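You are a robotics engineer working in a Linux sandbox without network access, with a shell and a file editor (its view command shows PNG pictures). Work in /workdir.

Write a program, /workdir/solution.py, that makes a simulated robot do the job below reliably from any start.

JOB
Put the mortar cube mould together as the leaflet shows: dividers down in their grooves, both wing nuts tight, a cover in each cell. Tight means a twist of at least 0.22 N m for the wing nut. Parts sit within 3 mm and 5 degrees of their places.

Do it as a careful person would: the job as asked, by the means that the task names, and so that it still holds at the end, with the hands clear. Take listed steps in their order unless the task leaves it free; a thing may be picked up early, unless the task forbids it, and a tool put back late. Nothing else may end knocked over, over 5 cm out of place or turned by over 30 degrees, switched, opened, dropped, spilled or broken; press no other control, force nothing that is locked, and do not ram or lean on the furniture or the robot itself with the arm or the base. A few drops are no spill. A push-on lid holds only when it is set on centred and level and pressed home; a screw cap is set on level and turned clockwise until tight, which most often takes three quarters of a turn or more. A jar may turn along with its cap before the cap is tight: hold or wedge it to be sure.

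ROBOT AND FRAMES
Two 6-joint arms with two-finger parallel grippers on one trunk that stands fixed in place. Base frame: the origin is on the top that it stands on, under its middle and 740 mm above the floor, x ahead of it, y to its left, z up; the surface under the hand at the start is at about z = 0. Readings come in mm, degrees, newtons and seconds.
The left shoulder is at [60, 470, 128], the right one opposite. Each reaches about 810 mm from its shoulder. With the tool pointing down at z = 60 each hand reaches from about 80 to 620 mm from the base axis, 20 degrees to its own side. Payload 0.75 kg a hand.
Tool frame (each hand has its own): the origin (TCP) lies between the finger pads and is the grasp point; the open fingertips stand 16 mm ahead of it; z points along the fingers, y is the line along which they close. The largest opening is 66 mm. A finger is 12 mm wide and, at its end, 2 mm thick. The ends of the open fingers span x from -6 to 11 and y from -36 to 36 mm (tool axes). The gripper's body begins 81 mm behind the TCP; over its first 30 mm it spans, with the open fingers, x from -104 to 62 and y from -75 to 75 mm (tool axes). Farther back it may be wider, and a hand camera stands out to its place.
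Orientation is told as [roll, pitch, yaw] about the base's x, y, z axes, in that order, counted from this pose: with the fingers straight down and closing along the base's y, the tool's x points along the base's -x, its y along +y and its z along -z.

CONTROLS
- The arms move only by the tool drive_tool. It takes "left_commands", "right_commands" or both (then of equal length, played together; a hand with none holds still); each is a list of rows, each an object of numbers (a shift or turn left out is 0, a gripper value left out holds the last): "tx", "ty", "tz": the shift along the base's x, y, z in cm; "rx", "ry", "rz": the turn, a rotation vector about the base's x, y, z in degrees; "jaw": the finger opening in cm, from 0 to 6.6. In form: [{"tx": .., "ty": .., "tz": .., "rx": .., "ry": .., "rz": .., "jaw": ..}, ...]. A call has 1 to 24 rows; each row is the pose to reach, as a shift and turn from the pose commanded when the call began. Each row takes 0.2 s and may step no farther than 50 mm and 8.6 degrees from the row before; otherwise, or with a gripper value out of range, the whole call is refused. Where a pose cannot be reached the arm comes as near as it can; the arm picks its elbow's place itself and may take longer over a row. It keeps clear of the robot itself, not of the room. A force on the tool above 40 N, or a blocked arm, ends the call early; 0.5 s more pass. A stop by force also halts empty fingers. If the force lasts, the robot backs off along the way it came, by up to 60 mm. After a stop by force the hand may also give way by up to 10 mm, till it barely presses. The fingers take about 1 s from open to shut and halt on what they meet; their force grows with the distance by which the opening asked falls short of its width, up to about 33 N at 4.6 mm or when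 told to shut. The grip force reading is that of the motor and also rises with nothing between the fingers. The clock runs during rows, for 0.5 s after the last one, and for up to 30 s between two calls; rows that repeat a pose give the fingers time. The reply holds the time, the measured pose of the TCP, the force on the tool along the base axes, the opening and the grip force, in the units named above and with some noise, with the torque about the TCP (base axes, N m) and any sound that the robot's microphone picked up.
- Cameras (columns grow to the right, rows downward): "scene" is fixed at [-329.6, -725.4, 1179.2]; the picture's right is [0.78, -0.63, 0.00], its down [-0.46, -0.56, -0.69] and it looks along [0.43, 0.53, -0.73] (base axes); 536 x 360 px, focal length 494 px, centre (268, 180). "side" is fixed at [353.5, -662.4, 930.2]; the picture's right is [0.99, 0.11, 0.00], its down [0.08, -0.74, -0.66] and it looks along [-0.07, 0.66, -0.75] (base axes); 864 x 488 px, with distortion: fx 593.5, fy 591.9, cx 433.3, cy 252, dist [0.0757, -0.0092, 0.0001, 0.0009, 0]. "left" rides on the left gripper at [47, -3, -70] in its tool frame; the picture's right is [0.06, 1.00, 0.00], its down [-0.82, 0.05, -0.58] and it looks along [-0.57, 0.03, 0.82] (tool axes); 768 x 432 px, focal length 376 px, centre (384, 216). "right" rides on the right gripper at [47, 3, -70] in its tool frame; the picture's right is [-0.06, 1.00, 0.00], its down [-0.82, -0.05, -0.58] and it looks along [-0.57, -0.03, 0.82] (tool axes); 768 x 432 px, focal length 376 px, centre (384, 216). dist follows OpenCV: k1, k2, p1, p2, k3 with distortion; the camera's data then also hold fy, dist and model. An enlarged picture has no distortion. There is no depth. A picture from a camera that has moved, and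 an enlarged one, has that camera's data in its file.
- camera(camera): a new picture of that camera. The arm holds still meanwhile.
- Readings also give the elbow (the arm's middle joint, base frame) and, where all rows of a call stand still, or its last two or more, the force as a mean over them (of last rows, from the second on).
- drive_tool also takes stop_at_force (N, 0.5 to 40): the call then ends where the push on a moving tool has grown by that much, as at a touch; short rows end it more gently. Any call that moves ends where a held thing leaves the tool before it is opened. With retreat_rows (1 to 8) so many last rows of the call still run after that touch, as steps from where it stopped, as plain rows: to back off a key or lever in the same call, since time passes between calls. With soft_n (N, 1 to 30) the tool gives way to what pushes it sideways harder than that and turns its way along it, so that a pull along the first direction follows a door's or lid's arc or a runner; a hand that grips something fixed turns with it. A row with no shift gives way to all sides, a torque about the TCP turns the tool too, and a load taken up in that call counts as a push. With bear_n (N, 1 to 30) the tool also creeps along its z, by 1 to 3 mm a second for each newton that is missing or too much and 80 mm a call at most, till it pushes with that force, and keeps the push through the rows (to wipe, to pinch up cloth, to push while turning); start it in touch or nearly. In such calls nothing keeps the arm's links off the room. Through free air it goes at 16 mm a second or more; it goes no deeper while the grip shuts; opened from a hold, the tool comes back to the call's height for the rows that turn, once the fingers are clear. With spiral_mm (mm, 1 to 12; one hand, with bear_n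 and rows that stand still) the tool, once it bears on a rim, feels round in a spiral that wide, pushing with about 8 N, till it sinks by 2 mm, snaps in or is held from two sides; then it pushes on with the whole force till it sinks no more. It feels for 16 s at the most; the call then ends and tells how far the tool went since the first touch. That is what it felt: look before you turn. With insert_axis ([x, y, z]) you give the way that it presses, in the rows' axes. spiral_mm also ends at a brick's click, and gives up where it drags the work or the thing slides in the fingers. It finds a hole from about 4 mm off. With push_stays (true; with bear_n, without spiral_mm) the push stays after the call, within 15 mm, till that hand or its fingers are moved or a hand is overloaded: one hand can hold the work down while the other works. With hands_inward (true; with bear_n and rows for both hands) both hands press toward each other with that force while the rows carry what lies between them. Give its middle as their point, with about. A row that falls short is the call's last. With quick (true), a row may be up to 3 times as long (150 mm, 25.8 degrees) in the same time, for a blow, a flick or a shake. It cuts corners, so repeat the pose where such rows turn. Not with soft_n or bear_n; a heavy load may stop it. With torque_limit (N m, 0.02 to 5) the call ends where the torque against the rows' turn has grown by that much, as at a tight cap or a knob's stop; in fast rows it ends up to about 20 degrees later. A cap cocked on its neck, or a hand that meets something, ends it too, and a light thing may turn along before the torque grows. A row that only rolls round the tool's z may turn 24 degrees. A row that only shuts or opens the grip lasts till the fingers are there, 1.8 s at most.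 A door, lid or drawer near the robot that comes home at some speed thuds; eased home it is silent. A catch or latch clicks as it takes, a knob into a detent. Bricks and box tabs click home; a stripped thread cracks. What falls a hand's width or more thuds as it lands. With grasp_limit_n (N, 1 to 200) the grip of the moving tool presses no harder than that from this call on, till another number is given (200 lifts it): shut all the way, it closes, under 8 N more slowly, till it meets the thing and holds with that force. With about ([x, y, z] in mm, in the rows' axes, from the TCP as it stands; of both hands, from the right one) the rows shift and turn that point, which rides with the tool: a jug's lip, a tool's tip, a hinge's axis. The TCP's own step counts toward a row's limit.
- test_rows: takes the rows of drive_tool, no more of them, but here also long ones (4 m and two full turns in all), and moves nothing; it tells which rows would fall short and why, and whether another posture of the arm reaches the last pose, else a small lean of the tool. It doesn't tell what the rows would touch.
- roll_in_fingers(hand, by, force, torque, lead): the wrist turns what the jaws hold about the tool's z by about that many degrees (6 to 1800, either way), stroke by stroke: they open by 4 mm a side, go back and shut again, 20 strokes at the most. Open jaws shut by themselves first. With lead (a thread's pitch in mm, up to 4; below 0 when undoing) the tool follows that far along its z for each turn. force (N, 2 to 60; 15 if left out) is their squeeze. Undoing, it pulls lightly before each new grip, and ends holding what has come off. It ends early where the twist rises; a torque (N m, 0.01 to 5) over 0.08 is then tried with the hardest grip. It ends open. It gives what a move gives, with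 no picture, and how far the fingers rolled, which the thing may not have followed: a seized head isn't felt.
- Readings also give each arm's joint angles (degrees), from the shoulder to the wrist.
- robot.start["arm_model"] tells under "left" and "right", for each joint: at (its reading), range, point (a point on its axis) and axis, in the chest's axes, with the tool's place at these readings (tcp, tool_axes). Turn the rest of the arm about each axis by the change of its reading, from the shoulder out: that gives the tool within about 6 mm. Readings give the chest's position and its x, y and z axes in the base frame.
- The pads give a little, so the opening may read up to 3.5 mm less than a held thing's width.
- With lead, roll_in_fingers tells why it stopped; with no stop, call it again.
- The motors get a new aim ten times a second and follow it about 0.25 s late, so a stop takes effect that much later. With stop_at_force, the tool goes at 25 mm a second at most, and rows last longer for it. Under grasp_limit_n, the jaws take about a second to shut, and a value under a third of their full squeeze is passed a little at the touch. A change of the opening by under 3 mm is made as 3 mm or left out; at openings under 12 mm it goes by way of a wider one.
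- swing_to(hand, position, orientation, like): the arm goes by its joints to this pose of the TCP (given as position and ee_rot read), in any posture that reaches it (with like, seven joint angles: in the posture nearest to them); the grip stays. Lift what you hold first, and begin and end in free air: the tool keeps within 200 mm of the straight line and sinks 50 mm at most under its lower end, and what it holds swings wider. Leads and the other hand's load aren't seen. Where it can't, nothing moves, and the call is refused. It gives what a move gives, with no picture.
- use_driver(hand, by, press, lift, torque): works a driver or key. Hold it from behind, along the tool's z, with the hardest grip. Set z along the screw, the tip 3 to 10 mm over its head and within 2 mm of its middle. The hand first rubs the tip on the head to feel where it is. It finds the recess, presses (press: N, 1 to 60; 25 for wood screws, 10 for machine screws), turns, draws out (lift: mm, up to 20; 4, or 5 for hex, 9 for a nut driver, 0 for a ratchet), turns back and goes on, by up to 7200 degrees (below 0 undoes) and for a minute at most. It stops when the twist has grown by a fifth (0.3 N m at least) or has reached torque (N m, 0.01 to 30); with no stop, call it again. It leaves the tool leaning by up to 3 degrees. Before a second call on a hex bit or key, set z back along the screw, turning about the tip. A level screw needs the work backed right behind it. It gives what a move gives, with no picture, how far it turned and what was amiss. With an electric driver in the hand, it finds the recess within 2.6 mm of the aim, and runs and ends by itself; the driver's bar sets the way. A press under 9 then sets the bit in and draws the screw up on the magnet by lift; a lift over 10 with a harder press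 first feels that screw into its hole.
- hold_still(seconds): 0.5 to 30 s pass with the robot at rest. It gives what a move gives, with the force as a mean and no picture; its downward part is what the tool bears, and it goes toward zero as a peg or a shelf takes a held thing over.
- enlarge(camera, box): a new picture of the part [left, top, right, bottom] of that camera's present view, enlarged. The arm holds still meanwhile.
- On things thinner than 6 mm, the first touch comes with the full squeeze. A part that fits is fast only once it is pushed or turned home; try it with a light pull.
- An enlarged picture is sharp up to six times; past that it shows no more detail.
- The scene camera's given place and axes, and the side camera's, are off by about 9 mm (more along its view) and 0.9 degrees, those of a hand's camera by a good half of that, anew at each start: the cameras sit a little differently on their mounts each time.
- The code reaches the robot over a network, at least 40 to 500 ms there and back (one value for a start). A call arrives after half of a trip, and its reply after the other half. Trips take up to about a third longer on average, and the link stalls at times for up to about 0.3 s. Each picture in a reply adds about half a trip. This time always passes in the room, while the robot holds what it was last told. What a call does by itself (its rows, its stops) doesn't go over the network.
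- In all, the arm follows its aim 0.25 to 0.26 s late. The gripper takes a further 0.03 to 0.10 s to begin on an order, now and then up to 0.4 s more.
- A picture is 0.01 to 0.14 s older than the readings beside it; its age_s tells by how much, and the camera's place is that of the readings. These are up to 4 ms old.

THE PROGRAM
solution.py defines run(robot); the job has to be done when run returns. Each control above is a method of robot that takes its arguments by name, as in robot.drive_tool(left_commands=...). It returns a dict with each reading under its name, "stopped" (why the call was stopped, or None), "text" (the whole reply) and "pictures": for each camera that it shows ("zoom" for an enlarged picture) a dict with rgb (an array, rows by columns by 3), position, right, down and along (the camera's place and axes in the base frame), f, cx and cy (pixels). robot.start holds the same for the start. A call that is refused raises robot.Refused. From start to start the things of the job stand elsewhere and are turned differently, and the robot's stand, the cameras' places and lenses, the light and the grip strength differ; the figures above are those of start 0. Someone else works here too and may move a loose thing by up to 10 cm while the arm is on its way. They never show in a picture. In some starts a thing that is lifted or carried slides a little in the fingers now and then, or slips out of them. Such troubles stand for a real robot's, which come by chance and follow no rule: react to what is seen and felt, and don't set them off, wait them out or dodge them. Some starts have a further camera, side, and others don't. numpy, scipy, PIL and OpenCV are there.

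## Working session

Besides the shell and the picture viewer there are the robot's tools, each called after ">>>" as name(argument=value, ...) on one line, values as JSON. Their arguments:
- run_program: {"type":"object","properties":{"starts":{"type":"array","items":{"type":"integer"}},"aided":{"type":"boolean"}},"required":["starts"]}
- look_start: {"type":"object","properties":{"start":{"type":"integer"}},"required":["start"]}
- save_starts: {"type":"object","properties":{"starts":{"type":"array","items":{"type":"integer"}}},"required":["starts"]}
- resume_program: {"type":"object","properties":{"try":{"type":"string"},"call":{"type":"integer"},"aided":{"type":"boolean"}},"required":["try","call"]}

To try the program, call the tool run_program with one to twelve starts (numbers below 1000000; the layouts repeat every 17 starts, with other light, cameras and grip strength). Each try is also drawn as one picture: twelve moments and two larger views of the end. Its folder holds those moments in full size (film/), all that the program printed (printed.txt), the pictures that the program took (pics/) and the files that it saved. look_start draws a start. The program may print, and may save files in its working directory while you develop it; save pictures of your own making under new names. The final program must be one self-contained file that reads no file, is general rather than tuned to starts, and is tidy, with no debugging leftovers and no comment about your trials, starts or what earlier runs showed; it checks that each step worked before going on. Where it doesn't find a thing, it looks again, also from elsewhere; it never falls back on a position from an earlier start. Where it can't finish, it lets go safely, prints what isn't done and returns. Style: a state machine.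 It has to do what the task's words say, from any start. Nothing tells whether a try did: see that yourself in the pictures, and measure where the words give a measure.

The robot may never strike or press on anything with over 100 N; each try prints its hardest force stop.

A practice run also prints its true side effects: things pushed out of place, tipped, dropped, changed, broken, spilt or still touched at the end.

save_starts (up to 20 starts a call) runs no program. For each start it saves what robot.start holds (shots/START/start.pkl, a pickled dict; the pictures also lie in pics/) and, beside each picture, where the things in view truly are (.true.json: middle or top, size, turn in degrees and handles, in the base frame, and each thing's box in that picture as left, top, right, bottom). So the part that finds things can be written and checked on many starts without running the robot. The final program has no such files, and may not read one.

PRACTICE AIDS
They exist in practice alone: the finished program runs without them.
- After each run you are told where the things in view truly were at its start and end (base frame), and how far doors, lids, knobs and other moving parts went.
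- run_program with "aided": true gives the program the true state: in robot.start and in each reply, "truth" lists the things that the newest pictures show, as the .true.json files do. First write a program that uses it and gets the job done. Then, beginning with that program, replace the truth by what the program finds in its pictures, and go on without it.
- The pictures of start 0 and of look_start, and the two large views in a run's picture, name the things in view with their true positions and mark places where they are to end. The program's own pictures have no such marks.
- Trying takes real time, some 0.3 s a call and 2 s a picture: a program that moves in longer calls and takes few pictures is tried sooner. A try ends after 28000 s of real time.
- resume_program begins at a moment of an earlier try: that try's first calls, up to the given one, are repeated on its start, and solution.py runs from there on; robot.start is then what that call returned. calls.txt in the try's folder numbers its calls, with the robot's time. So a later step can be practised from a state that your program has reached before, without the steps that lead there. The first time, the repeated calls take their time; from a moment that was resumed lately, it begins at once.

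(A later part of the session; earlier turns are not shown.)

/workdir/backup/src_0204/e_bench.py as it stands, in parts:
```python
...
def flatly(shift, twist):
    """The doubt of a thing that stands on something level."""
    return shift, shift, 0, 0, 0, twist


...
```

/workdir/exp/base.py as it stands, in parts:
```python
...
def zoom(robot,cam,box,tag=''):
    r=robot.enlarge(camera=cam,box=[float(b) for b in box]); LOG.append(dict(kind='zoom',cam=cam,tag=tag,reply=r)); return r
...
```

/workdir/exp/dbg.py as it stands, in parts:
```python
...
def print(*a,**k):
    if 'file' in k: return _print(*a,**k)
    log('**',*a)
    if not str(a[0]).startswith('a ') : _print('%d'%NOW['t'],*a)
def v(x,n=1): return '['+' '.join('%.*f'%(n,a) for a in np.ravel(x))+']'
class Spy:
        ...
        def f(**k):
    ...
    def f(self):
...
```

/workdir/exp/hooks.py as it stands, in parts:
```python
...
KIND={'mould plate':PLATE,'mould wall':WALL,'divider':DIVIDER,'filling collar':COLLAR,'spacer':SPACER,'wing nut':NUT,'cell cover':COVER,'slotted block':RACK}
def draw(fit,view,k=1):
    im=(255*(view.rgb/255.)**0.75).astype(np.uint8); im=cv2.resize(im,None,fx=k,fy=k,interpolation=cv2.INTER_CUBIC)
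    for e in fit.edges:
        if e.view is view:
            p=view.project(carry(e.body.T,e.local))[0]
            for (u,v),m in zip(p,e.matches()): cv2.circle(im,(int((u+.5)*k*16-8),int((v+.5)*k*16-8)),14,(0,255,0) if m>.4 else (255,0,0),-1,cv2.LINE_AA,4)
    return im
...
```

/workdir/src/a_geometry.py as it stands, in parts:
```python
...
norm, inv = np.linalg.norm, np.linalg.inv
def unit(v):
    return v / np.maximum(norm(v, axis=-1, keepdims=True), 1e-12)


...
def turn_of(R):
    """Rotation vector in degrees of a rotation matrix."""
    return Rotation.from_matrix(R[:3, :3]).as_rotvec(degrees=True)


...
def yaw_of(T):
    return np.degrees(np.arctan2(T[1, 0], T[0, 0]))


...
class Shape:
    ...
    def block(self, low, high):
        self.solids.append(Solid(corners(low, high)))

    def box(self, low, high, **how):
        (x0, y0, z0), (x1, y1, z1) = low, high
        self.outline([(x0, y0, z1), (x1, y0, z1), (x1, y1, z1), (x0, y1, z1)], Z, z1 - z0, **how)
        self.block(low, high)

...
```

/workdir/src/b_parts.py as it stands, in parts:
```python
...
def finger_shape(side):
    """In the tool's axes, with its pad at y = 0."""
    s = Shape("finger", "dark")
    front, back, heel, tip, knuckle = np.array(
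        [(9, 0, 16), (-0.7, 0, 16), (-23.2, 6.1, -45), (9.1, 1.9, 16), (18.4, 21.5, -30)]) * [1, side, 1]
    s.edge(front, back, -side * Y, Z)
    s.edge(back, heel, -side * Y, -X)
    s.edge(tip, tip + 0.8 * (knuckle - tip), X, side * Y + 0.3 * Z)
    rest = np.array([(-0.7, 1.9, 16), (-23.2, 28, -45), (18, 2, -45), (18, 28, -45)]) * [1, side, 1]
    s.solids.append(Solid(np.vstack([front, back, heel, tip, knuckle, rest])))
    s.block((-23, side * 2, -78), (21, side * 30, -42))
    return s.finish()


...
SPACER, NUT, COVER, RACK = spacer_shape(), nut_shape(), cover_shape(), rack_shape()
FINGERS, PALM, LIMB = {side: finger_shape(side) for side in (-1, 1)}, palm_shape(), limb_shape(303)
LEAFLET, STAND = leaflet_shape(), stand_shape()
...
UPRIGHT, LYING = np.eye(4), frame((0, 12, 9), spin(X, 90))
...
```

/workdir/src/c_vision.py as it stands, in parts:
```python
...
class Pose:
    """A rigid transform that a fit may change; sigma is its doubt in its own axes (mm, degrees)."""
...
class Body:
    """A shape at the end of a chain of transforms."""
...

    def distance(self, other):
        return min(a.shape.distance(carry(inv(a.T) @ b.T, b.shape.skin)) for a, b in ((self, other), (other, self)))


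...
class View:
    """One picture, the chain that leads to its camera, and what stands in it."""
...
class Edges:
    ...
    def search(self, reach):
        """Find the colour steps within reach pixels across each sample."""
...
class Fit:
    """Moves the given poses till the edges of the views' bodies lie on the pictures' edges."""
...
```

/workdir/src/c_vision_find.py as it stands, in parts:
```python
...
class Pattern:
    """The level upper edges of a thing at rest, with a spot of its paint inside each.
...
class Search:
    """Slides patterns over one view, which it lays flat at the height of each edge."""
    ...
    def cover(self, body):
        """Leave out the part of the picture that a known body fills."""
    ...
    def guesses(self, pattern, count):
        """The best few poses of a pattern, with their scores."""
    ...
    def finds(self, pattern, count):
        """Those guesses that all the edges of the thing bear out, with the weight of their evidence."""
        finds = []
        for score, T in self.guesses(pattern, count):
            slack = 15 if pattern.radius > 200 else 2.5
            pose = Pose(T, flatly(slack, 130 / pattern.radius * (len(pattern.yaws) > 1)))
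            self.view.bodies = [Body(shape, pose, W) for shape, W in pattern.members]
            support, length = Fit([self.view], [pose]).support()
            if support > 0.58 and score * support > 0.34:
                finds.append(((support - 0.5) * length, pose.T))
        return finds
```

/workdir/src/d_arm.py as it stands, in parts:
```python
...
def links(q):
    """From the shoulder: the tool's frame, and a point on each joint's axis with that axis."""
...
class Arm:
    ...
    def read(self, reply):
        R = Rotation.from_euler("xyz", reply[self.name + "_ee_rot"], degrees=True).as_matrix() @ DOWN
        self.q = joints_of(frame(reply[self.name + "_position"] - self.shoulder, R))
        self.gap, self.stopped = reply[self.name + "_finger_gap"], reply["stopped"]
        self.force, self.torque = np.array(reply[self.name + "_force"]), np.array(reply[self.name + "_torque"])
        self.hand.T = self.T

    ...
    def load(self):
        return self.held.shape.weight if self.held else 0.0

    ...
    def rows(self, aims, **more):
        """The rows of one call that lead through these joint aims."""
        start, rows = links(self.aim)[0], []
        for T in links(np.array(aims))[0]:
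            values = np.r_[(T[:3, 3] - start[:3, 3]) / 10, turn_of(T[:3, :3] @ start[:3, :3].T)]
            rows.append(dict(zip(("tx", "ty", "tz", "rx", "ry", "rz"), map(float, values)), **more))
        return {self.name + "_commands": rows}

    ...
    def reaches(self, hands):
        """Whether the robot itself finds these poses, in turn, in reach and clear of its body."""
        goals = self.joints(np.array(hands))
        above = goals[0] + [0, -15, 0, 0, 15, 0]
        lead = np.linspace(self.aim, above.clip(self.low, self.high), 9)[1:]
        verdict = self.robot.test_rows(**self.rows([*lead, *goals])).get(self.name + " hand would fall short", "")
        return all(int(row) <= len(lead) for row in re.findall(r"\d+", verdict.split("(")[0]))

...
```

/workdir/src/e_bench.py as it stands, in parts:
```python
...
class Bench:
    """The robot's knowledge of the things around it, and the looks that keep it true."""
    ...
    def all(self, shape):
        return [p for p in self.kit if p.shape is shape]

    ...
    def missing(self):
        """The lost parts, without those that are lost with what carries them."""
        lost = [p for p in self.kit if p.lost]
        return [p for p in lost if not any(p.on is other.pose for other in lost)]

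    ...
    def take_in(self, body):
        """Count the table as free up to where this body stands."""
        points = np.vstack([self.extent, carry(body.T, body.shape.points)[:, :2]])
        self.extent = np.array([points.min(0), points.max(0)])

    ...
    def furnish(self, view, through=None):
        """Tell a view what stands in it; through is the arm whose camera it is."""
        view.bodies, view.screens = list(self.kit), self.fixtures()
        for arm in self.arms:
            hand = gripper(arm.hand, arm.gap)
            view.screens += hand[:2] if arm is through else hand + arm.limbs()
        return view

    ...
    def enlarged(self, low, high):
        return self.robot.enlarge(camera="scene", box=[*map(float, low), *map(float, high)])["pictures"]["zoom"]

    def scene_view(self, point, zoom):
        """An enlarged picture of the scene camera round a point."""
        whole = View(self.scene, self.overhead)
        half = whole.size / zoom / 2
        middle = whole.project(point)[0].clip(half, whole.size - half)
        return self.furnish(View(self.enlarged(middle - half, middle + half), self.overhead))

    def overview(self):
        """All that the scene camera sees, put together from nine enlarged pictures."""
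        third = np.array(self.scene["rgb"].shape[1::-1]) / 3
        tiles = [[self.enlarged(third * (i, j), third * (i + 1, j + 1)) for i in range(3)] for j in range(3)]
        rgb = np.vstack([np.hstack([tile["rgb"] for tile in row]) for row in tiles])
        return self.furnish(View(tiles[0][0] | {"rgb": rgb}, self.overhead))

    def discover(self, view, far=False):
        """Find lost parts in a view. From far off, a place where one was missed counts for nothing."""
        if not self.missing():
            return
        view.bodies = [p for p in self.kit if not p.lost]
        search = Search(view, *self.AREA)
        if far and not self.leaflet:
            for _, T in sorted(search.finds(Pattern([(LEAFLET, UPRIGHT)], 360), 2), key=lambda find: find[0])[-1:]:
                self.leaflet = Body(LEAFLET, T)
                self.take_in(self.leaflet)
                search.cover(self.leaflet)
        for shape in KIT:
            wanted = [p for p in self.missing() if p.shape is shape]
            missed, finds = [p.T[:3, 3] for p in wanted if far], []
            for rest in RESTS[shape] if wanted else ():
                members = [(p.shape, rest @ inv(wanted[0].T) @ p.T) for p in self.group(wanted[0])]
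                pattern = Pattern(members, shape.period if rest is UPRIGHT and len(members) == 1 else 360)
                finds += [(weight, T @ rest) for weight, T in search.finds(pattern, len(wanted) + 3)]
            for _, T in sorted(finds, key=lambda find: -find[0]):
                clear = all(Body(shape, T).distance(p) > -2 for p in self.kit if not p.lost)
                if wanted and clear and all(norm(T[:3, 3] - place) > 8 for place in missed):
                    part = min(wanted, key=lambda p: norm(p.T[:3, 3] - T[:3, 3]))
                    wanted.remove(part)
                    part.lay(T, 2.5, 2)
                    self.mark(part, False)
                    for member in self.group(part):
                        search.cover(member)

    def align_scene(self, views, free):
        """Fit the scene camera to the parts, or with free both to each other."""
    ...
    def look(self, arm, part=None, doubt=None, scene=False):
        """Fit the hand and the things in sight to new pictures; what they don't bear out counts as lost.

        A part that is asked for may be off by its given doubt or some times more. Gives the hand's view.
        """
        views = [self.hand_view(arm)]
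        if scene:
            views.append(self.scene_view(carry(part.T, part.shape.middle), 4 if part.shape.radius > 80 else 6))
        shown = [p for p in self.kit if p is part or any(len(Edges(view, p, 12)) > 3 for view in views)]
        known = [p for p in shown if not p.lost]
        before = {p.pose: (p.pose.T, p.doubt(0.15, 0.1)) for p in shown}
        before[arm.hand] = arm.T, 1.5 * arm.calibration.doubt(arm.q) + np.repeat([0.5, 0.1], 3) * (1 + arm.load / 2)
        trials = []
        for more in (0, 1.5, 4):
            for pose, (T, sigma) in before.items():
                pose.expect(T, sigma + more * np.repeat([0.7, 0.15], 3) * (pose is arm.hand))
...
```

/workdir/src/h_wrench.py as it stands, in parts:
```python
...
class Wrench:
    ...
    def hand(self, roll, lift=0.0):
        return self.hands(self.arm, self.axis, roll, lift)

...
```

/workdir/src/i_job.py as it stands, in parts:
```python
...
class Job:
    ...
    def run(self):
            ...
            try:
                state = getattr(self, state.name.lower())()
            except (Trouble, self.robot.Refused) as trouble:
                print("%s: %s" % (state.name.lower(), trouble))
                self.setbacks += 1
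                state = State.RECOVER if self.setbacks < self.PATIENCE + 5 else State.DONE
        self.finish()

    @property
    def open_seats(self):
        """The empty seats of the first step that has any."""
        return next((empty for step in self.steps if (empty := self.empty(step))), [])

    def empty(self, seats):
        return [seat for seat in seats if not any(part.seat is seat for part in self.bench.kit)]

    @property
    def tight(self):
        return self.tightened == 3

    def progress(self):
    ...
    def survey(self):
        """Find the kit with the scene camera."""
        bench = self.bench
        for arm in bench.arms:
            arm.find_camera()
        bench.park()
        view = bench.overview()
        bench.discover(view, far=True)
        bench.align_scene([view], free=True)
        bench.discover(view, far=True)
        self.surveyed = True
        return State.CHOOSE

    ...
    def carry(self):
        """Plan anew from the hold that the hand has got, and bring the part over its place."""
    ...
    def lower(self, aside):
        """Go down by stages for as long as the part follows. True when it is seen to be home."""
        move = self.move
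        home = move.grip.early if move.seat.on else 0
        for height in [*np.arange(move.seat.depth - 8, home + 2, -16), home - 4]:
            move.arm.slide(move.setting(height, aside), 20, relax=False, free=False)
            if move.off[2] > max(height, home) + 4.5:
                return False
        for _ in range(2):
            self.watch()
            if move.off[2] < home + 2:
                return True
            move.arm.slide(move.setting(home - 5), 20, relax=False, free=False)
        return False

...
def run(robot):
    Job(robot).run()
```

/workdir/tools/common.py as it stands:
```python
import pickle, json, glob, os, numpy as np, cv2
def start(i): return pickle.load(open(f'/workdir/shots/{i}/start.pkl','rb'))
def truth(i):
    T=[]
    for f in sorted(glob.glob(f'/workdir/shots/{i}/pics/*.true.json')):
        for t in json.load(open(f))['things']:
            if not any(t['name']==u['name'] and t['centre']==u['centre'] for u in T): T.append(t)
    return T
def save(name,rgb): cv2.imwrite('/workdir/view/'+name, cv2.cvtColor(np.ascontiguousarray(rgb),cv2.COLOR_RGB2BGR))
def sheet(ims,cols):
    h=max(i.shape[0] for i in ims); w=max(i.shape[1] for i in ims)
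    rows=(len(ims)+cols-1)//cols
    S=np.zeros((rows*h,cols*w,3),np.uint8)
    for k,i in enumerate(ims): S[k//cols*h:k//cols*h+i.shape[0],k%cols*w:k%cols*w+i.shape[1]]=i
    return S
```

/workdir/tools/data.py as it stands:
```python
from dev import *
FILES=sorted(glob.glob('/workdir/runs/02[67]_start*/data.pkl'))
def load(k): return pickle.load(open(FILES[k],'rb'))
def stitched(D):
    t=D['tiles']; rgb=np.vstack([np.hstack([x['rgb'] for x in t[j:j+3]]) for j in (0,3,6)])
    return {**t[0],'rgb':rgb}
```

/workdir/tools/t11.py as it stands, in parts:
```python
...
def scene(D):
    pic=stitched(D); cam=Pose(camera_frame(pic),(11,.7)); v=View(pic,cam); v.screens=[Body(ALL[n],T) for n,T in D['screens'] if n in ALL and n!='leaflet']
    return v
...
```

View /workdir/view/a.png

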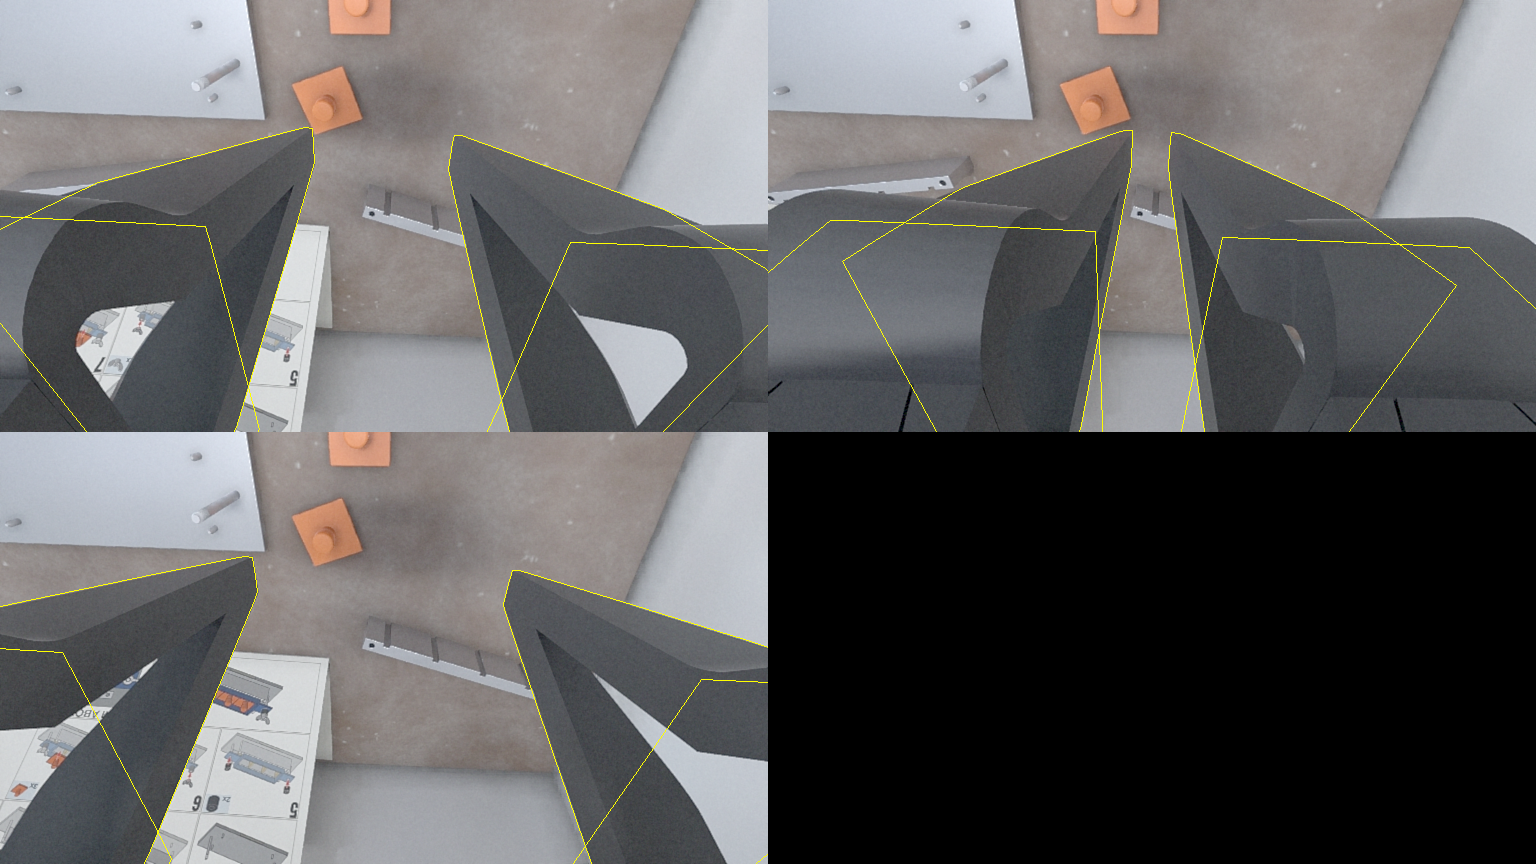

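```bash
cd /workdir && python - <<'E'
def sub(f,a,b,n=1):
    s=open(f).read(); assert a in s,(f,a); open(f,'w').write(s.replace(a,b,n))
sub('src/b_parts.py','s.block((-23, side * 2, -78), (21, side * 30, -42))','s.block((-23, side * 5, -78), (23, side * 43, -37))')
sub('src/e_bench.py','''        """All that the scene camera sees, put together from nine enlarged pictures."""
        third = np.array(self.scene["rgb"].shape[1::-1]) / 3
        tiles = [[self.enlarged(third * (i, j), third * (i + 1, j + 1)) for i in range(3)] for j in range(3)]
        rgb = np.vstack([np.hstack([tile["rgb"] for tile in row]) for row in tiles])
        return self.furnish(View(tiles[0][0] | {"rgb": rgb}, self.overhead))
''','''        """All that the scene camera sees, put together from nine enlarged pictures at one exposure."""
        whole = self.robot.camera(camera="scene")["pictures"]["scene"]["rgb"]
        height, width = whole.shape[:2]
        rgb, third = cv2.resize(whole, None, fx=3, fy=3).astype(np.float32), np.array([width, height]) / 3
        for i, j in itertools.product((2, 1, 0), repeat=2):
            tile, patch = self.enlarged(third * (i, j), third * (i + 1, j + 1)), rgb[j * height:, i * width:][:height, :width]
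            patch[:] = tile["rgb"] * np.median((patch + 1) / (tile["rgb"] + 1.0), (0, 1))
        return self.furnish(View(tile | {"rgb": rgb}, self.overhead))
''')
sub('src/d_arm.py','''        start, rows = links(self.aim)[0], []
        for T in links(np.array(aims))[0]:
            values = np.r_[(T[:3, 3] - start[:3, 3]) / 10, turn_of(T[:3, :3] @ start[:3, :3].T)]
''','''        start, turned, rows = links(self.aim)[0], np.zeros(3), []
        for T in links(np.array(aims))[0]:
            short = turn_of(T[:3, :3] @ start[:3, :3].T)
            turned = min(short, short - 360 * unit(short), key=lambda vector: norm(vector - turned))
            values = np.r_[(T[:3, 3] - start[:3, 3]) / 10, turned]
''')
sub('src/d_arm.py','above.clip(self.low, self.high), 9)[1:]','above.clip(self.low, self.high), 15)[1:]')
E
cat > tools/t16.py <<'E'
from data import *
import json
class R2:
    def __init__(s,D): s.D=D; s.start=D['reply']
    def hold_still(s,**k): return s.start
    def camera(s,camera):
        if camera=='scene': return dict(pictures=dict(scene=s.D['scene']))
        return start(0)
    def enlarge(s,camera,box):
        h,w=s.D['scene']['rgb'].shape[:2]; return dict(pictures=dict(zoom=s.D['tiles'][round(box[1]/h*3)*3+round(box[0]/w*3)]))
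def from_run(run):
    P=run+'/pics/'; fs=sorted(glob.glob(P+'*zoom.png'))[:9]
    def pic(f): return json.load(open(f[:-3]+'json'))|dict(rgb=cv2.imread(f)[...,::-1].copy())
    return fs
_f=Search.finds
def finds(self,pattern,count):
    out=[]
    for score,T in self.guesses(pattern,count):
        slack = 15 if pattern.radius > 200 else SLACK
        pose = Pose(T, flatly(slack, 130 / pattern.radius * (len(pattern.yaws) > 1)))
        self.view.bodies = [Body(shape, pose, W) for shape, W in pattern.members]
        support, length = Fit([self.view], [pose]).support()
        name=pattern.members[0][0].name; c=carry(pose.T@pattern.members[0][1],pattern.members[0][0].middle)
        d=min([norm(c[:2]-t['centre'][:2]) for t in TRUTH if KIND.get(t['name']) is pattern.members[0][0] or name=='rack' and t['name']=='divider']+[999])
        OUT.append('%s %.2f/%.2f(%.0f)'%(name[:3],score,support,d))
    return _f(self,pattern,count)
SLACK=2.5
if __name__=='__main__':
  for k in map(int,sys.argv[1:]):
    D=load(k); b=Bench(R2(D)); v=b.overview(); TRUTH=D['truth']; OUT=[]
    Search.finds=finds
    b.discover(v,True); m1=[p.shape.name for p in b.missing()]; Search.finds=_f
    b.align_scene([v],True); b.discover(v,True)
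    bad=[p.shape.name for p in b.kit if not p.lost and p.shape is not RACK and min([norm(carry(p.T,p.shape.middle)[:2]-t['centre'][:2]) for t in TRUTH if KIND.get(t['name']) is p.shape]+[999])>35]
    print(k,m1,[p.shape.name for p in b.missing()],'BAD',bad); print('    ',' '.join(OUT))
    v.bodies=[p for p in b.kit if not p.lost]; v.rgb=v.rgb.clip(0,255); save('s%d.png'%k,draw(Fit([v],[],1),v))
E
cd tools; export OMP_NUM_THREADS=1; python t16.py 0 1 2 3 4 5 > /tmp/a.txt & python t16.py 6 7 8 9 10 11 > /tmp/b.txt; wait; cat /tmp/a.txt /tmp/b.txt
```

```text
Traceback (most recent call last):
Traceback (most recent call last):
  File "/workdir/tools/t16.py", line 30, in <module>
    D=load(k); b=Bench(R2(D)); v=b.overview(); TRUTH=D['truth']; OUT=[]
                 ~~~~~^^^^^^^
  File "/workdir/src/e_bench.py", line 75, in __init__
    self.robot, self.arms = robot, [Arm(robot, "left"), Arm(robot, "right")]
                                    ~~~^^^^^^^^^^^^^^^
  File "/workdir/src/d_arm.py", line 131, in __init__
    self.wait()
    ~~~~~~~~~^^
  File "/workdir/src/d_arm.py", line 295, in wait
    self.read(self.robot.hold_still(seconds=seconds))
    ~~~~~~~~~^^^^^^^^^^^^^^^^^^^^^^^^^^^^^^^^^^^^^^^^
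  File "/workdir/src/d_arm.py", line 148, in read
    R = Rotation.from_euler("xyz", reply[self.name + "_ee_rot"], degrees=True).as_matrix() @ DOWN
                                   ~~~~~^^^^^^^^^^^^^^^^^^^^^^^
KeyError: 'left_ee_rot'
  File "/workdir/tools/t16.py", line 30, in <module>
    D=load(k); b=Bench(R2(D)); v=b.overview(); TRUTH=D['truth']; OUT=[]
                 ~~~~~^^^^^^^
  File "/workdir/src/e_bench.py", line 75, in __init__
    self.robot, self.arms = robot, [Arm(robot, "left"), Arm(robot, "right")]
                                    ~~~^^^^^^^^^^^^^^^
  File "/workdir/src/d_arm.py", line 131, in __init__
    self.wait()
    ~~~~~~~~~^^
  File "/workdir/src/d_arm.py", line 295, in wait
    self.read(self.robot.hold_still(seconds=seconds))
    ~~~~~~~~~^^^^^^^^^^^^^^^^^^^^^^^^^^^^^^^^^^^^^^^^
  File "/workdir/src/d_arm.py", line 148, in read
    R = Rotation.from_euler("xyz", reply[self.name + "_ee_rot"], degrees=True).as_matrix() @ DOWN
                                   ~~~~~^^^^^^^^^^^^^^^^^^^^^^^
KeyError: 'left_ee_rot'
```

```bash
cd /workdir/tools; export OMP_NUM_THREADS=1; sed -i "s/s.start=D\['reply'\]/s.start=start(0)/; s/b=Bench(R2(D)); v=/b=Bench(R2(D)); b.screens=[Body(ALL[n],T) for n,T in D['screens'] if n in ALL]; b.furnish=lambda v:(setattr(v,'screens',b.screens),v)[1]; v=/; s/^SLACK=2.5/SLACK=2.5; ALL={s.name:s for s in (STAND,PALM,LIMB)}/" t16.py; python t16.py 0 1 2 3 4 5 > /tmp/a.txt & python t16.py 6 7 8 9 10 11 > /tmp/b.txt; wait; cat /tmp/a.txt /tmp/b.txt
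```

```text
0 [] [] BAD []
     lea 0.91/0.78(999) lea 0.85/0.78(999) pla 0.78/0.66(19) pla 0.46/0.47(25) pla 0.43/0.35(37) pla 0.38/0.39(63) col 0.87/0.76(15) col 0.50/0.51(8) col 0.50/0.56(32) col 0.46/0.24(17) cov 0.87/0.68(21) cov 0.87/0.66(18) cov 0.84/0.67(21) cov 0.68/0.63(22) cov 0.63/0.23(91) cov 0.58/0.19(72) rac 0.75/0.77(20) rac 0.73/0.77(20) rac 0.48/0.53(20) rac 0.47/0.53(20) wal 0.86/0.81(26) wal 0.84/0.77(20) wal 0.83/0.71(25) wal 0.81/0.53(21) wal 0.65/0.65(32) win 0.57/0.49(18) win 0.51/0.50(11) win 0.49/0.44(19) win 0.47/0.46(29) win 0.46/0.46(25) win 0.90/0.78(16) win 0.88/0.81(19) win 0.59/0.41(25) win 0.58/0.73(19) win 0.57/0.56(14) spa 0.87/0.94(19) spa 0.81/0.89(16) spa 0.54/0.32(16) spa 0.51/0.37(17)
1 [] [] BAD []
     lea 0.90/0.74(999) lea 0.84/0.74(999) pla 0.82/0.76(18) pla 0.47/0.48(54) pla 0.45/0.48(8) pla 0.43/0.46(36) col 0.94/0.88(17) col 0.68/0.89(17) col 0.53/0.54(26) col 0.49/0.55(25) cov 0.84/0.70(25) cov 0.83/0.64(21) cov 0.83/0.75(26) cov 0.78/0.69(26) cov 0.76/0.61(21) cov 0.54/0.10(83) rac 0.67/0.76(7) rac 0.66/0.76(7) rac 0.42/0.54(6) rac 0.41/0.50(8) wal 0.85/0.77(22) wal 0.83/0.69(22) wal 0.74/0.87(18) wal 0.71/0.59(17) wal 0.57/0.60(29) win 0.56/0.49(19) win 0.51/0.54(7) win 0.50/0.43(23) win 0.49/0.52(17) win 0.48/0.46(7) win 0.92/0.77(16) win 0.92/0.73(19) win 0.57/0.60(15) win 0.53/0.54(21) win 0.51/0.48(23) spa 0.84/0.91(17) spa 0.81/0.86(16)
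2 [] [] BAD []
     lea 0.87/0.75(999) lea 0.84/0.75(999) pla 0.88/0.87(20) pla 0.47/0.51(24) pla 0.44/0.48(49) pla 0.44/0.48(45) col 0.90/0.90(17) col 0.48/0.58(7) col 0.47/0.57(38) col 0.37/0.26(16) cov 0.86/0.79(28) cov 0.83/0.64(24) cov 0.82/0.71(26) cov 0.64/0.65(24) cov 0.53/0.72(28) cov 0.43/0.28(99) rac 0.59/0.72(20) rac 0.58/0.70(20) rac 0.40/0.47(19) rac 0.40/0.48(19) wal 0.84/0.80(20) wal 0.84/0.83(24) wal 0.83/0.67(24) wal 0.81/0.56(20) wal 0.57/0.56(26) win 0.61/0.53(19) win 0.59/0.48(10) win 0.58/0.55(19) win 0.57/0.60(21) win 0.50/0.46(16) win 0.93/0.80(17) win 0.87/0.81(20) win 0.56/0.59(16) win 0.55/0.50(18) win 0.52/0.53(17) spa 0.80/0.88(22) spa 0.78/0.84(17) spa 0.40/0.50(25)
3 ['cover'] ['cover'] BAD []
     lea 0.78/0.48(999) lea 0.75/0.49(999) pla 0.75/0.81(18) pla 0.45/0.36(352) pla 0.45/0.45(231) pla 0.43/0.31(391) col 0.88/0.86(13) col 0.57/0.59(27) col 0.48/0.59(14) col 0.37/0.45(49) cov 0.83/0.69(25) cov 0.78/0.70(25) cov 0.76/0.61(24) cov 0.53/0.08(191) cov 0.52/0.60(24) cov 0.49/0.18(198) rac 0.62/0.70(24) rac 0.62/0.70(24) rac 0.42/0.44(23) rac 0.42/0.45(23) wal 0.82/0.87(21) wal 0.82/0.80(17) wal 0.79/0.51(21) wal 0.79/0.48(17) wal 0.69/0.34(25) win 0.67/0.62(409) win 0.67/0.55(398) win 0.66/0.62(372) win 0.66/0.57(373) win 0.66/0.48(368) win 0.89/0.80(13) win 0.88/0.86(14) win 0.79/0.52(374) win 0.70/0.68(398) win 0.70/0.65(376) spa 0.84/0.90(10) spa 0.82/0.87(18) spa 0.55/0.38(25) spa 0.54/0.36(34)
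4 ['spacer'] ['spacer'] BAD []
     lea 0.66/0.43(999) lea 0.63/0.43(999) pla 0.84/0.73(31) pla 0.48/0.40(290) pla 0.45/0.41(284) pla 0.44/0.44(24) col 0.95/0.86(26) col 0.87/0.86(26) col 0.50/0.54(17) col 0.49/0.53(17) cov 0.81/0.65(35) cov 0.78/0.81(33) cov 0.74/0.70(33) cov 0.43/0.29(90) cov 0.42/0.32(70) cov 0.42/0.30(67) rac 0.61/0.65(25) rac 0.61/0.63(25) rac 0.43/0.47(26) rac 0.41/0.46(25) wal 0.86/0.74(30) wal 0.82/0.52(30) wal 0.81/0.78(29) wal 0.77/0.54(28) wal 0.73/0.45(161) win 0.69/0.64(475) win 0.68/0.59(475) win 0.64/0.61(482) win 0.63/0.64(485) win 0.60/0.62(489) win 0.91/0.81(28) win 0.90/0.77(28) win 0.69/0.57(476) win 0.68/0.54(491) win 0.66/0.66(482) spa 0.82/0.89(25) spa 0.56/0.34(377) spa 0.53/0.33(418) spa 0.52/0.46(460)
5 [] [] BAD []
     lea 0.76/0.62(999) lea 0.72/0.62(999) pla 0.83/0.62(27) pla 0.44/0.37(28) pla 0.44/0.38(41) pla 0.42/0.37(69) col 0.91/0.72(28) col 0.62/0.72(28) col 0.49/0.53(39) col 0.49/0.47(23) cov 0.87/0.74(24) cov 0.87/0.74(28) cov 0.84/0.70(28) cov 0.76/0.69(29) cov 0.40/0.27(600) cov 0.37/0.17(122) rac 0.58/0.75(14) rac 0.55/0.77(14) rac 0.37/0.53(15) rac 0.36/0.54(15) wal 0.86/0.71(30) wal 0.85/0.78(30) wal 0.83/0.55(30) wal 0.82/0.62(31) wal 0.57/0.52(45) win 0.47/0.47(22) win 0.45/0.29(20) win 0.43/0.40(23) win 0.42/0.42(37) win 0.42/0.48(36) win 0.91/0.80(25) win 0.74/0.84(32) win 0.60/0.52(27) win 0.59/0.52(21) win 0.45/0.84(31) spa 0.82/0.87(29) spa 0.80/0.89(26)
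6 [] [] BAD []
     lea 0.88/0.66(999) lea 0.84/0.66(999) pla 0.73/0.60(32) pla 0.43/0.42(49) pla 0.40/0.38(23) pla 0.38/0.42(37) col 0.91/0.80(20) col 0.51/0.53(9) col 0.47/0.57(39) col 0.38/0.25(66) cov 0.83/0.67(54) cov 0.83/0.68(48) cov 0.78/0.68(43) cov 0.65/0.06(115) cov 0.56/0.06(101) cov 0.51/0.22(701) rac 0.71/0.73(22) rac 0.68/0.70(22) rac 0.47/0.51(21) rac 0.46/0.50(21) wal 0.87/0.82(29) wal 0.83/0.65(43) wal 0.82/0.55(29) wal 0.79/0.68(39) wal 0.67/0.65(32) win 0.67/0.55(26) win 0.62/0.55(26) win 0.51/0.52(18) win 0.50/0.53(22) win 0.46/0.51(23) win 0.92/0.84(26) win 0.92/0.82(26) win 0.54/0.55(23) win 0.52/0.47(22) win 0.48/0.52(18) spa 0.86/0.95(29) spa 0.84/0.95(28) spa 0.56/0.42(13) spa 0.53/0.34(9)
7 [] [] BAD []
     lea 0.79/0.49(999) lea 0.76/0.49(999) pla 0.84/0.73(21) pla 0.55/0.33(387) pla 0.50/0.39(408) pla 0.49/0.45(398) col 0.92/0.88(17) col 0.50/0.53(29) col 0.48/0.62(22) col 0.39/0.26(46) cov 0.82/0.66(26) cov 0.81/0.63(27) cov 0.72/0.64(27) cov 0.63/0.64(27) cov 0.57/0.23(100) cov 0.55/0.28(133) rac 0.72/0.62(11) rac 0.71/0.63(11) rac 0.50/0.44(11) rac 0.47/0.44(11) wal 0.86/0.71(18) wal 0.82/0.46(17) wal 0.79/0.71(23) wal 0.75/0.64(21) wal 0.71/0.45(144) win 0.70/0.51(479) win 0.64/0.65(480) win 0.64/0.68(494) win 0.63/0.44(21) win 0.63/0.56(482) win 0.91/0.82(16) win 0.90/0.75(15) win 0.70/0.53(484) win 0.69/0.58(497) win 0.66/0.53(506) spa 0.84/0.89(20) spa 0.80/0.82(16) spa 0.61/0.31(260) spa 0.56/0.29(245)
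8 [] [] BAD []
     lea 0.89/0.54(999) lea 0.85/0.54(999) pla 0.80/0.83(17) pla 0.51/0.38(331) pla 0.50/0.40(312) pla 0.45/0.41(373) col 0.91/0.90(12) col 0.64/0.87(12) col 0.63/0.62(9) col 0.54/0.62(9) cov 0.82/0.73(19) cov 0.78/0.75(23) cov 0.75/0.74(23) cov 0.56/0.75(20) cov 0.46/0.33(436) cov 0.45/0.34(438) rac 0.48/0.80(27) rac 0.46/0.79(27) wal 0.85/0.86(10) wal 0.84/0.84(17) wal 0.80/0.58(206) wal 0.80/0.73(10) wal 0.79/0.46(206) win 0.64/0.50(449) win 0.63/0.46(428) win 0.62/0.47(412) win 0.59/0.54(418) win 0.57/0.48(381) win 0.89/0.88(14) win 0.87/0.87(17) win 0.65/0.56(480) win 0.63/0.65(485) win 0.61/0.58(15) spa 0.84/0.92(18) spa 0.80/0.89(15) spa 0.62/0.43(23) spa 0.59/0.32(371)
9 [] [] BAD []
     lea 0.92/0.62(999) lea 0.86/0.61(999) pla 0.75/0.71(13) pla 0.53/0.58(32) pla 0.49/0.49(11) pla 0.48/0.71(13) col 0.92/0.74(9) col 0.50/0.48(29) col 0.47/0.49(12) col 0.36/0.39(51) cov 0.83/0.74(18) cov 0.83/0.68(19) cov 0.81/0.69(16) cov 0.57/0.16(223) cov 0.57/0.12(156) cov 0.54/0.28(179) rac 0.74/0.77(21) rac 0.73/0.78(21) rac 0.49/0.53(21) rac 0.48/0.52(21) wal 0.87/0.77(9) wal 0.84/0.78(13) wal 0.84/0.71(8) wal 0.80/0.65(12) wal 0.56/0.56(17) win 0.49/0.55(17) win 0.48/0.44(9) win 0.47/0.55(16) win 0.46/0.40(14) win 0.45/0.46(14) win 0.91/0.76(12) win 0.91/0.80(11) win 0.59/0.57(11) win 0.57/0.50(16) win 0.57/0.51(7) spa 0.83/0.93(10) spa 0.81/0.93(15) spa 0.50/0.55(21) spa 0.46/0.29(24)
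10 [] [] BAD []
     lea 0.91/0.80(999) lea 0.85/0.80(999) pla 0.88/0.82(22) pla 0.46/0.45(43) pla 0.44/0.48(26) pla 0.43/0.43(52) col 0.92/0.80(20) col 0.51/0.34(21) col 0.49/0.54(0) col 0.49/0.59(36) cov 0.84/0.64(23) cov 0.81/0.76(23) cov 0.79/0.73(26) cov 0.79/0.63(23) cov 0.67/0.72(26) cov 0.40/0.21(118) rac 0.61/0.82(23) rac 0.59/0.82(23) rac 0.37/0.56(23) rac 0.37/0.58(24) wal 0.87/0.83(22) wal 0.86/0.56(22) wal 0.85/0.81(24) wal 0.80/0.69(24) wal 0.56/0.47(29) win 0.54/0.53(26) win 0.54/0.44(17) win 0.53/0.54(24) win 0.49/0.45(14) win 0.47/0.43(24) win 0.92/0.80(20) win 0.92/0.80(20) win 0.60/0.44(14) win 0.58/0.50(23) win 0.56/0.47(18) spa 0.83/0.94(23) spa 0.78/0.86(21)
11 [] [] BAD []
     lea 0.90/0.66(999) lea 0.88/0.66(999) pla 0.80/0.77(29) pla 0.43/0.44(42) pla 0.41/0.46(23) pla 0.40/0.38(70) col 0.93/0.88(27) col 0.49/0.52(46) col 0.48/0.55(12) cov 0.87/0.71(32) cov 0.83/0.70(31) cov 0.64/0.71(34) cov 0.52/0.71(34) cov 0.50/0.10(133) cov 0.49/0.26(125) rac 0.74/0.78(25) rac 0.71/0.78(25) rac 0.54/0.55(25) rac 0.52/0.54(25) wal 0.90/0.91(29) wal 0.88/0.91(28) wal 0.84/0.67(29) wal 0.84/0.59(28) wal 0.58/0.55(46) win 0.50/0.43(22) win 0.48/0.45(42) win 0.48/0.44(20) win 0.45/0.43(29) win 0.45/0.49(39) win 0.92/0.82(28) win 0.90/0.85(27) win 0.58/0.63(27) win 0.57/0.47(32) win 0.55/0.50(24) spa 0.83/0.91(29) spa 0.79/0.88(28) spa 0.41/0.20(49)
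```

```bash
cd /workdir && python - <<'E'
def sub(f,a,b,n=1):
    s=open(f).read(); assert a in s,(f,a); open(f,'w').write(s.replace(a,b,n))
f='src/e_bench.py'
sub(f,'''        if far and not self.leaflet:
            for _, T in sorted(search.finds(Pattern([(LEAFLET, UPRIGHT)], 360), 2), key=lambda find: find[0])[-1:]:
                self.leaflet = Body(LEAFLET, T)
                self.take_in(self.leaflet)
                search.cover(self.leaflet)
''','')
sub(f,'''    def discover(self, view, far=False):''','''    def find_leaflet(self, view):
        """Find the leaflet on its stand, which is in the way of hands and cameras."""
        view.bodies, self.leaflet = [], None
        for _, T in Search(self.furnish(view, parts=False), *self.AREA).guesses(Pattern([(LEAFLET, UPRIGHT)], 360), 1):
            pose = Pose(T, flatly(8, 1))
            view.bodies = [Body(LEAFLET, pose)]
            Fit([view], [pose])
            self.leaflet = Body(LEAFLET, pose.T)
            self.take_in(self.leaflet)
        self.furnish(view)

    def discover(self, view, far=False):''')
sub(f,'''        view.bodies, self.leaflet = [], None
        for _, T in Search(self.furnish(view, parts=False), *self.AREA)''','''        self.leaflet = None
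        self.furnish(view).bodies = []
        for _, T in Search(view, *self.AREA)''')
sub(f,'''                clear = all(Body(shape, T).distance(p) > -2 for p in self.kit if not p.lost)
''','''                found = Body(shape, T)
                clear = all(found.distance(p) > -2 and norm(found.middle - p.middle) > 15 for p in self.kit if not p.lost)
''')
sub(f,"self.scene_view(carry(part.T, part.shape.middle),","self.scene_view(part.middle,")
sub('src/c_vision.py','''    def distance(self, other):''','''    @property
    def middle(self):
        return carry(self.T, self.shape.middle)

    def distance(self, other):''')
sub('src/c_vision_find.py','''            slack = 15 if pattern.radius > 200 else 2.5
            pose = Pose(T, flatly(slack, 130''','''            pose = Pose(T, flatly(2.5, 130''')
sub('src/c_vision_find.py','if support > 0.58 and score * support > 0.34','if support > 0.52 and score * support > 0.34')
sub('src/i_job.py','''        bench.discover(view, far=True)
        bench.align_scene([view], free=True)
        bench.discover(view, far=True)
''','''        for _ in range(2):
            bench.find_leaflet(view)
            bench.discover(view, far=True)
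            bench.align_scene([view], free=True)
''')
E
cat > tools/t16.py <<'E'
from data import *
import json
ALL={s.name:s for s in (STAND,PALM,LIMB)}
class R2:
    def __init__(s,D): s.D=D; s.start=start(0)
    def hold_still(s,**k): return s.start
    def camera(s,camera):
        if camera=='scene': return dict(pictures=dict(scene=s.D['scene']))
        return start(0)
    def enlarge(s,camera,box):
        h,w=s.D['scene']['rgb'].shape[:2]; return dict(pictures=dict(zoom=s.D['tiles'][round(box[1]/h*3)*3+round(box[0]/w*3)]))
def pic(f): return json.load(open(f[:-3]+'json'))|dict(rgb=cv2.imread(f)[...,::-1].copy())
def from_run(run):
    P=glob.glob('/workdir/runs/'+run+'*')[0]+'/pics/'; fs=sorted(glob.glob(P+'*zoom.png'))[:9]; old=run.startswith('028')
    tiles=[pic(f) for f in fs]
    if not old: tiles=[tiles[(2-i)*3+2-j] for j in range(3) for i in range(3)]
    return dict(scene=pic([f for f in sorted(glob.glob(P+'*scene.png')) if f<fs[0]][-1]),tiles=tiles,truth=truth(int(P.split('start')[1].split('/')[0])%17))
_f=Search.finds
def finds(self,pattern,count):
    for score,T in self.guesses(pattern,count):
        pose = Pose(T, flatly(2.5, 130 / pattern.radius * (len(pattern.yaws) > 1)))
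        self.view.bodies = [Body(shape, pose, W) for shape, W in pattern.members]
        support, length = Fit([self.view], [pose]).support()
        name=pattern.members[0][0].name; c=carry(pose.T@pattern.members[0][1],pattern.members[0][0].middle)
        d=min([norm(c[:2]-t['centre'][:2]) for t in TRUTH if KIND.get(t['name']) is pattern.members[0][0] or name=='rack' and t['name']=='divider']+[999])
        if score*support>.25: OUT.append('%s %.2f/%.2f(%.0f)'%(name[:3],score,support,d))
    return _f(self,pattern,count)
if __name__=='__main__':
  V='-v' in sys.argv
  for k in [a for a in sys.argv[1:] if a!='-v']:
    D=load(int(k)) if len(k)<3 else from_run(k); b=Bench(R2(D))
    for a in b.arms: a.q=a.parked; a.hand.T=a.T
    v=b.overview(); TRUTH=D['truth']; OUT=[]; M=[]
    if V: Search.finds=finds
    for _ in range(2):
        b.find_leaflet(v); b.discover(v,True); M.append([p.shape.name for p in b.missing()]); b.align_scene([v],True); OUT.append('||')
    bad=[p.shape.name for p in b.kit if not p.lost and p.shape is not RACK and min([norm(p.middle[:2]-t['centre'][:2]) for t in TRUTH if KIND.get(t['name']) is p.shape]+[999])>40]
    print(k,M,'BAD',bad,b.leaflet.T[:2,3],yaw_of(b.leaflet.T).round(1))
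    if V: print('    ',' '.join(OUT))
    v.bodies=[p for p in b.kit if not p.lost]+[b.leaflet]; v.screens=[]; v.rgb=v.rgb.clip(0,255); save('s%s.png'%k,draw(Fit([v],[],1),v))
E
cd tools; export OMP_NUM_THREADS=1; python t16.py 0 1 2 3 4 5 6 7 8 9 10 11 > /tmp/a.txt & python t16.py -v 028_start51 028_start53 > /tmp/b.txt; wait; cat /tmp/a.txt /tmp/b.txt
```

```text
0 [[], []] BAD [] [557.19 102.33] -2.3
1 [[], []] BAD [] [551.   135.19] 0.8
2 [[], []] BAD [] [527.58 145.77] 1.4
3 [['cover', 'wall'], ['cover']] BAD [] [526.16 125.39] -1.1
4 [['spacer'], ['spacer']] BAD [] [564.56  78.3 ] -3.4
5 [[], []] BAD [] [566.31  94.54] -0.4
6 [[], []] BAD [] [575.29  83.95] 0.6
7 [[], []] BAD [] [551.87  94.2 ] -0.5
8 [['wall'], ['wall']] BAD [] [564.51  20.27] 0.7
9 [[], []] BAD [] [536.35 123.05] 0.7
10 [[], []] BAD [] [567.84  65.9 ] -0.3
11 [[], []] BAD [] [523.31 122.5 ] 2.7
028_start51 [['cover', 'rack'], ['cover', 'rack']] BAD [] [542.17 115.34] -1.6
     pla 0.85/0.84(9) col 0.88/0.93(9) col 0.47/0.56(21) col 0.46/0.63(15) cov 0.79/0.68(11) cov 0.65/0.66(10) wal 0.87/0.83(13) wal 0.82/0.70(12) wal 0.80/0.90(10) wal 0.77/0.61(10) wal 0.56/0.67(12) win 0.55/0.52(7) win 0.92/0.78(8) win 0.88/0.87(9) win 0.62/0.64(9) win 0.56/0.61(6) win 0.56/0.55(7) spa 0.84/0.93(10) spa 0.79/0.89(9) || ||
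028_start53 [['cover', 'cover', 'rack', 'wall', 'wall'], ['cover', 'cover', 'rack', 'wall']] BAD [] [540.79 124.03] 0.7
     pla 0.73/0.65(18) col 0.88/0.74(13) col 0.59/0.60(27) col 0.51/0.60(9) cov 0.77/0.63(20) cov 0.69/0.62(20) wal 0.40/0.78(18) win 0.60/0.53(27) win 0.55/0.48(268) win 0.54/0.46(15) win 0.88/0.74(12) win 0.84/0.79(13) win 0.57/0.60(16) win 0.51/0.54(20) spa 0.82/0.86(10) spa 0.78/0.90(15) spa 0.60/0.43(31) || wal 0.82/0.87(12) wal 0.79/0.53(13) wal 0.56/0.61(68) wal 0.55/0.46(14) wal 0.55/0.63(14) ||
```

```bash
cd /workdir/tools && python - <<'E'
from common import *
ims=[cv2.resize(cv2.imread('/workdir/view/s%s.png'%k),(900,604),interpolation=cv2.INTER_AREA) for k in ('028_start51','028_start53','3','8')]
cv2.imwrite('/workdir/view/a.png',sheet(ims,2))
E
```

```text
(no output)
```

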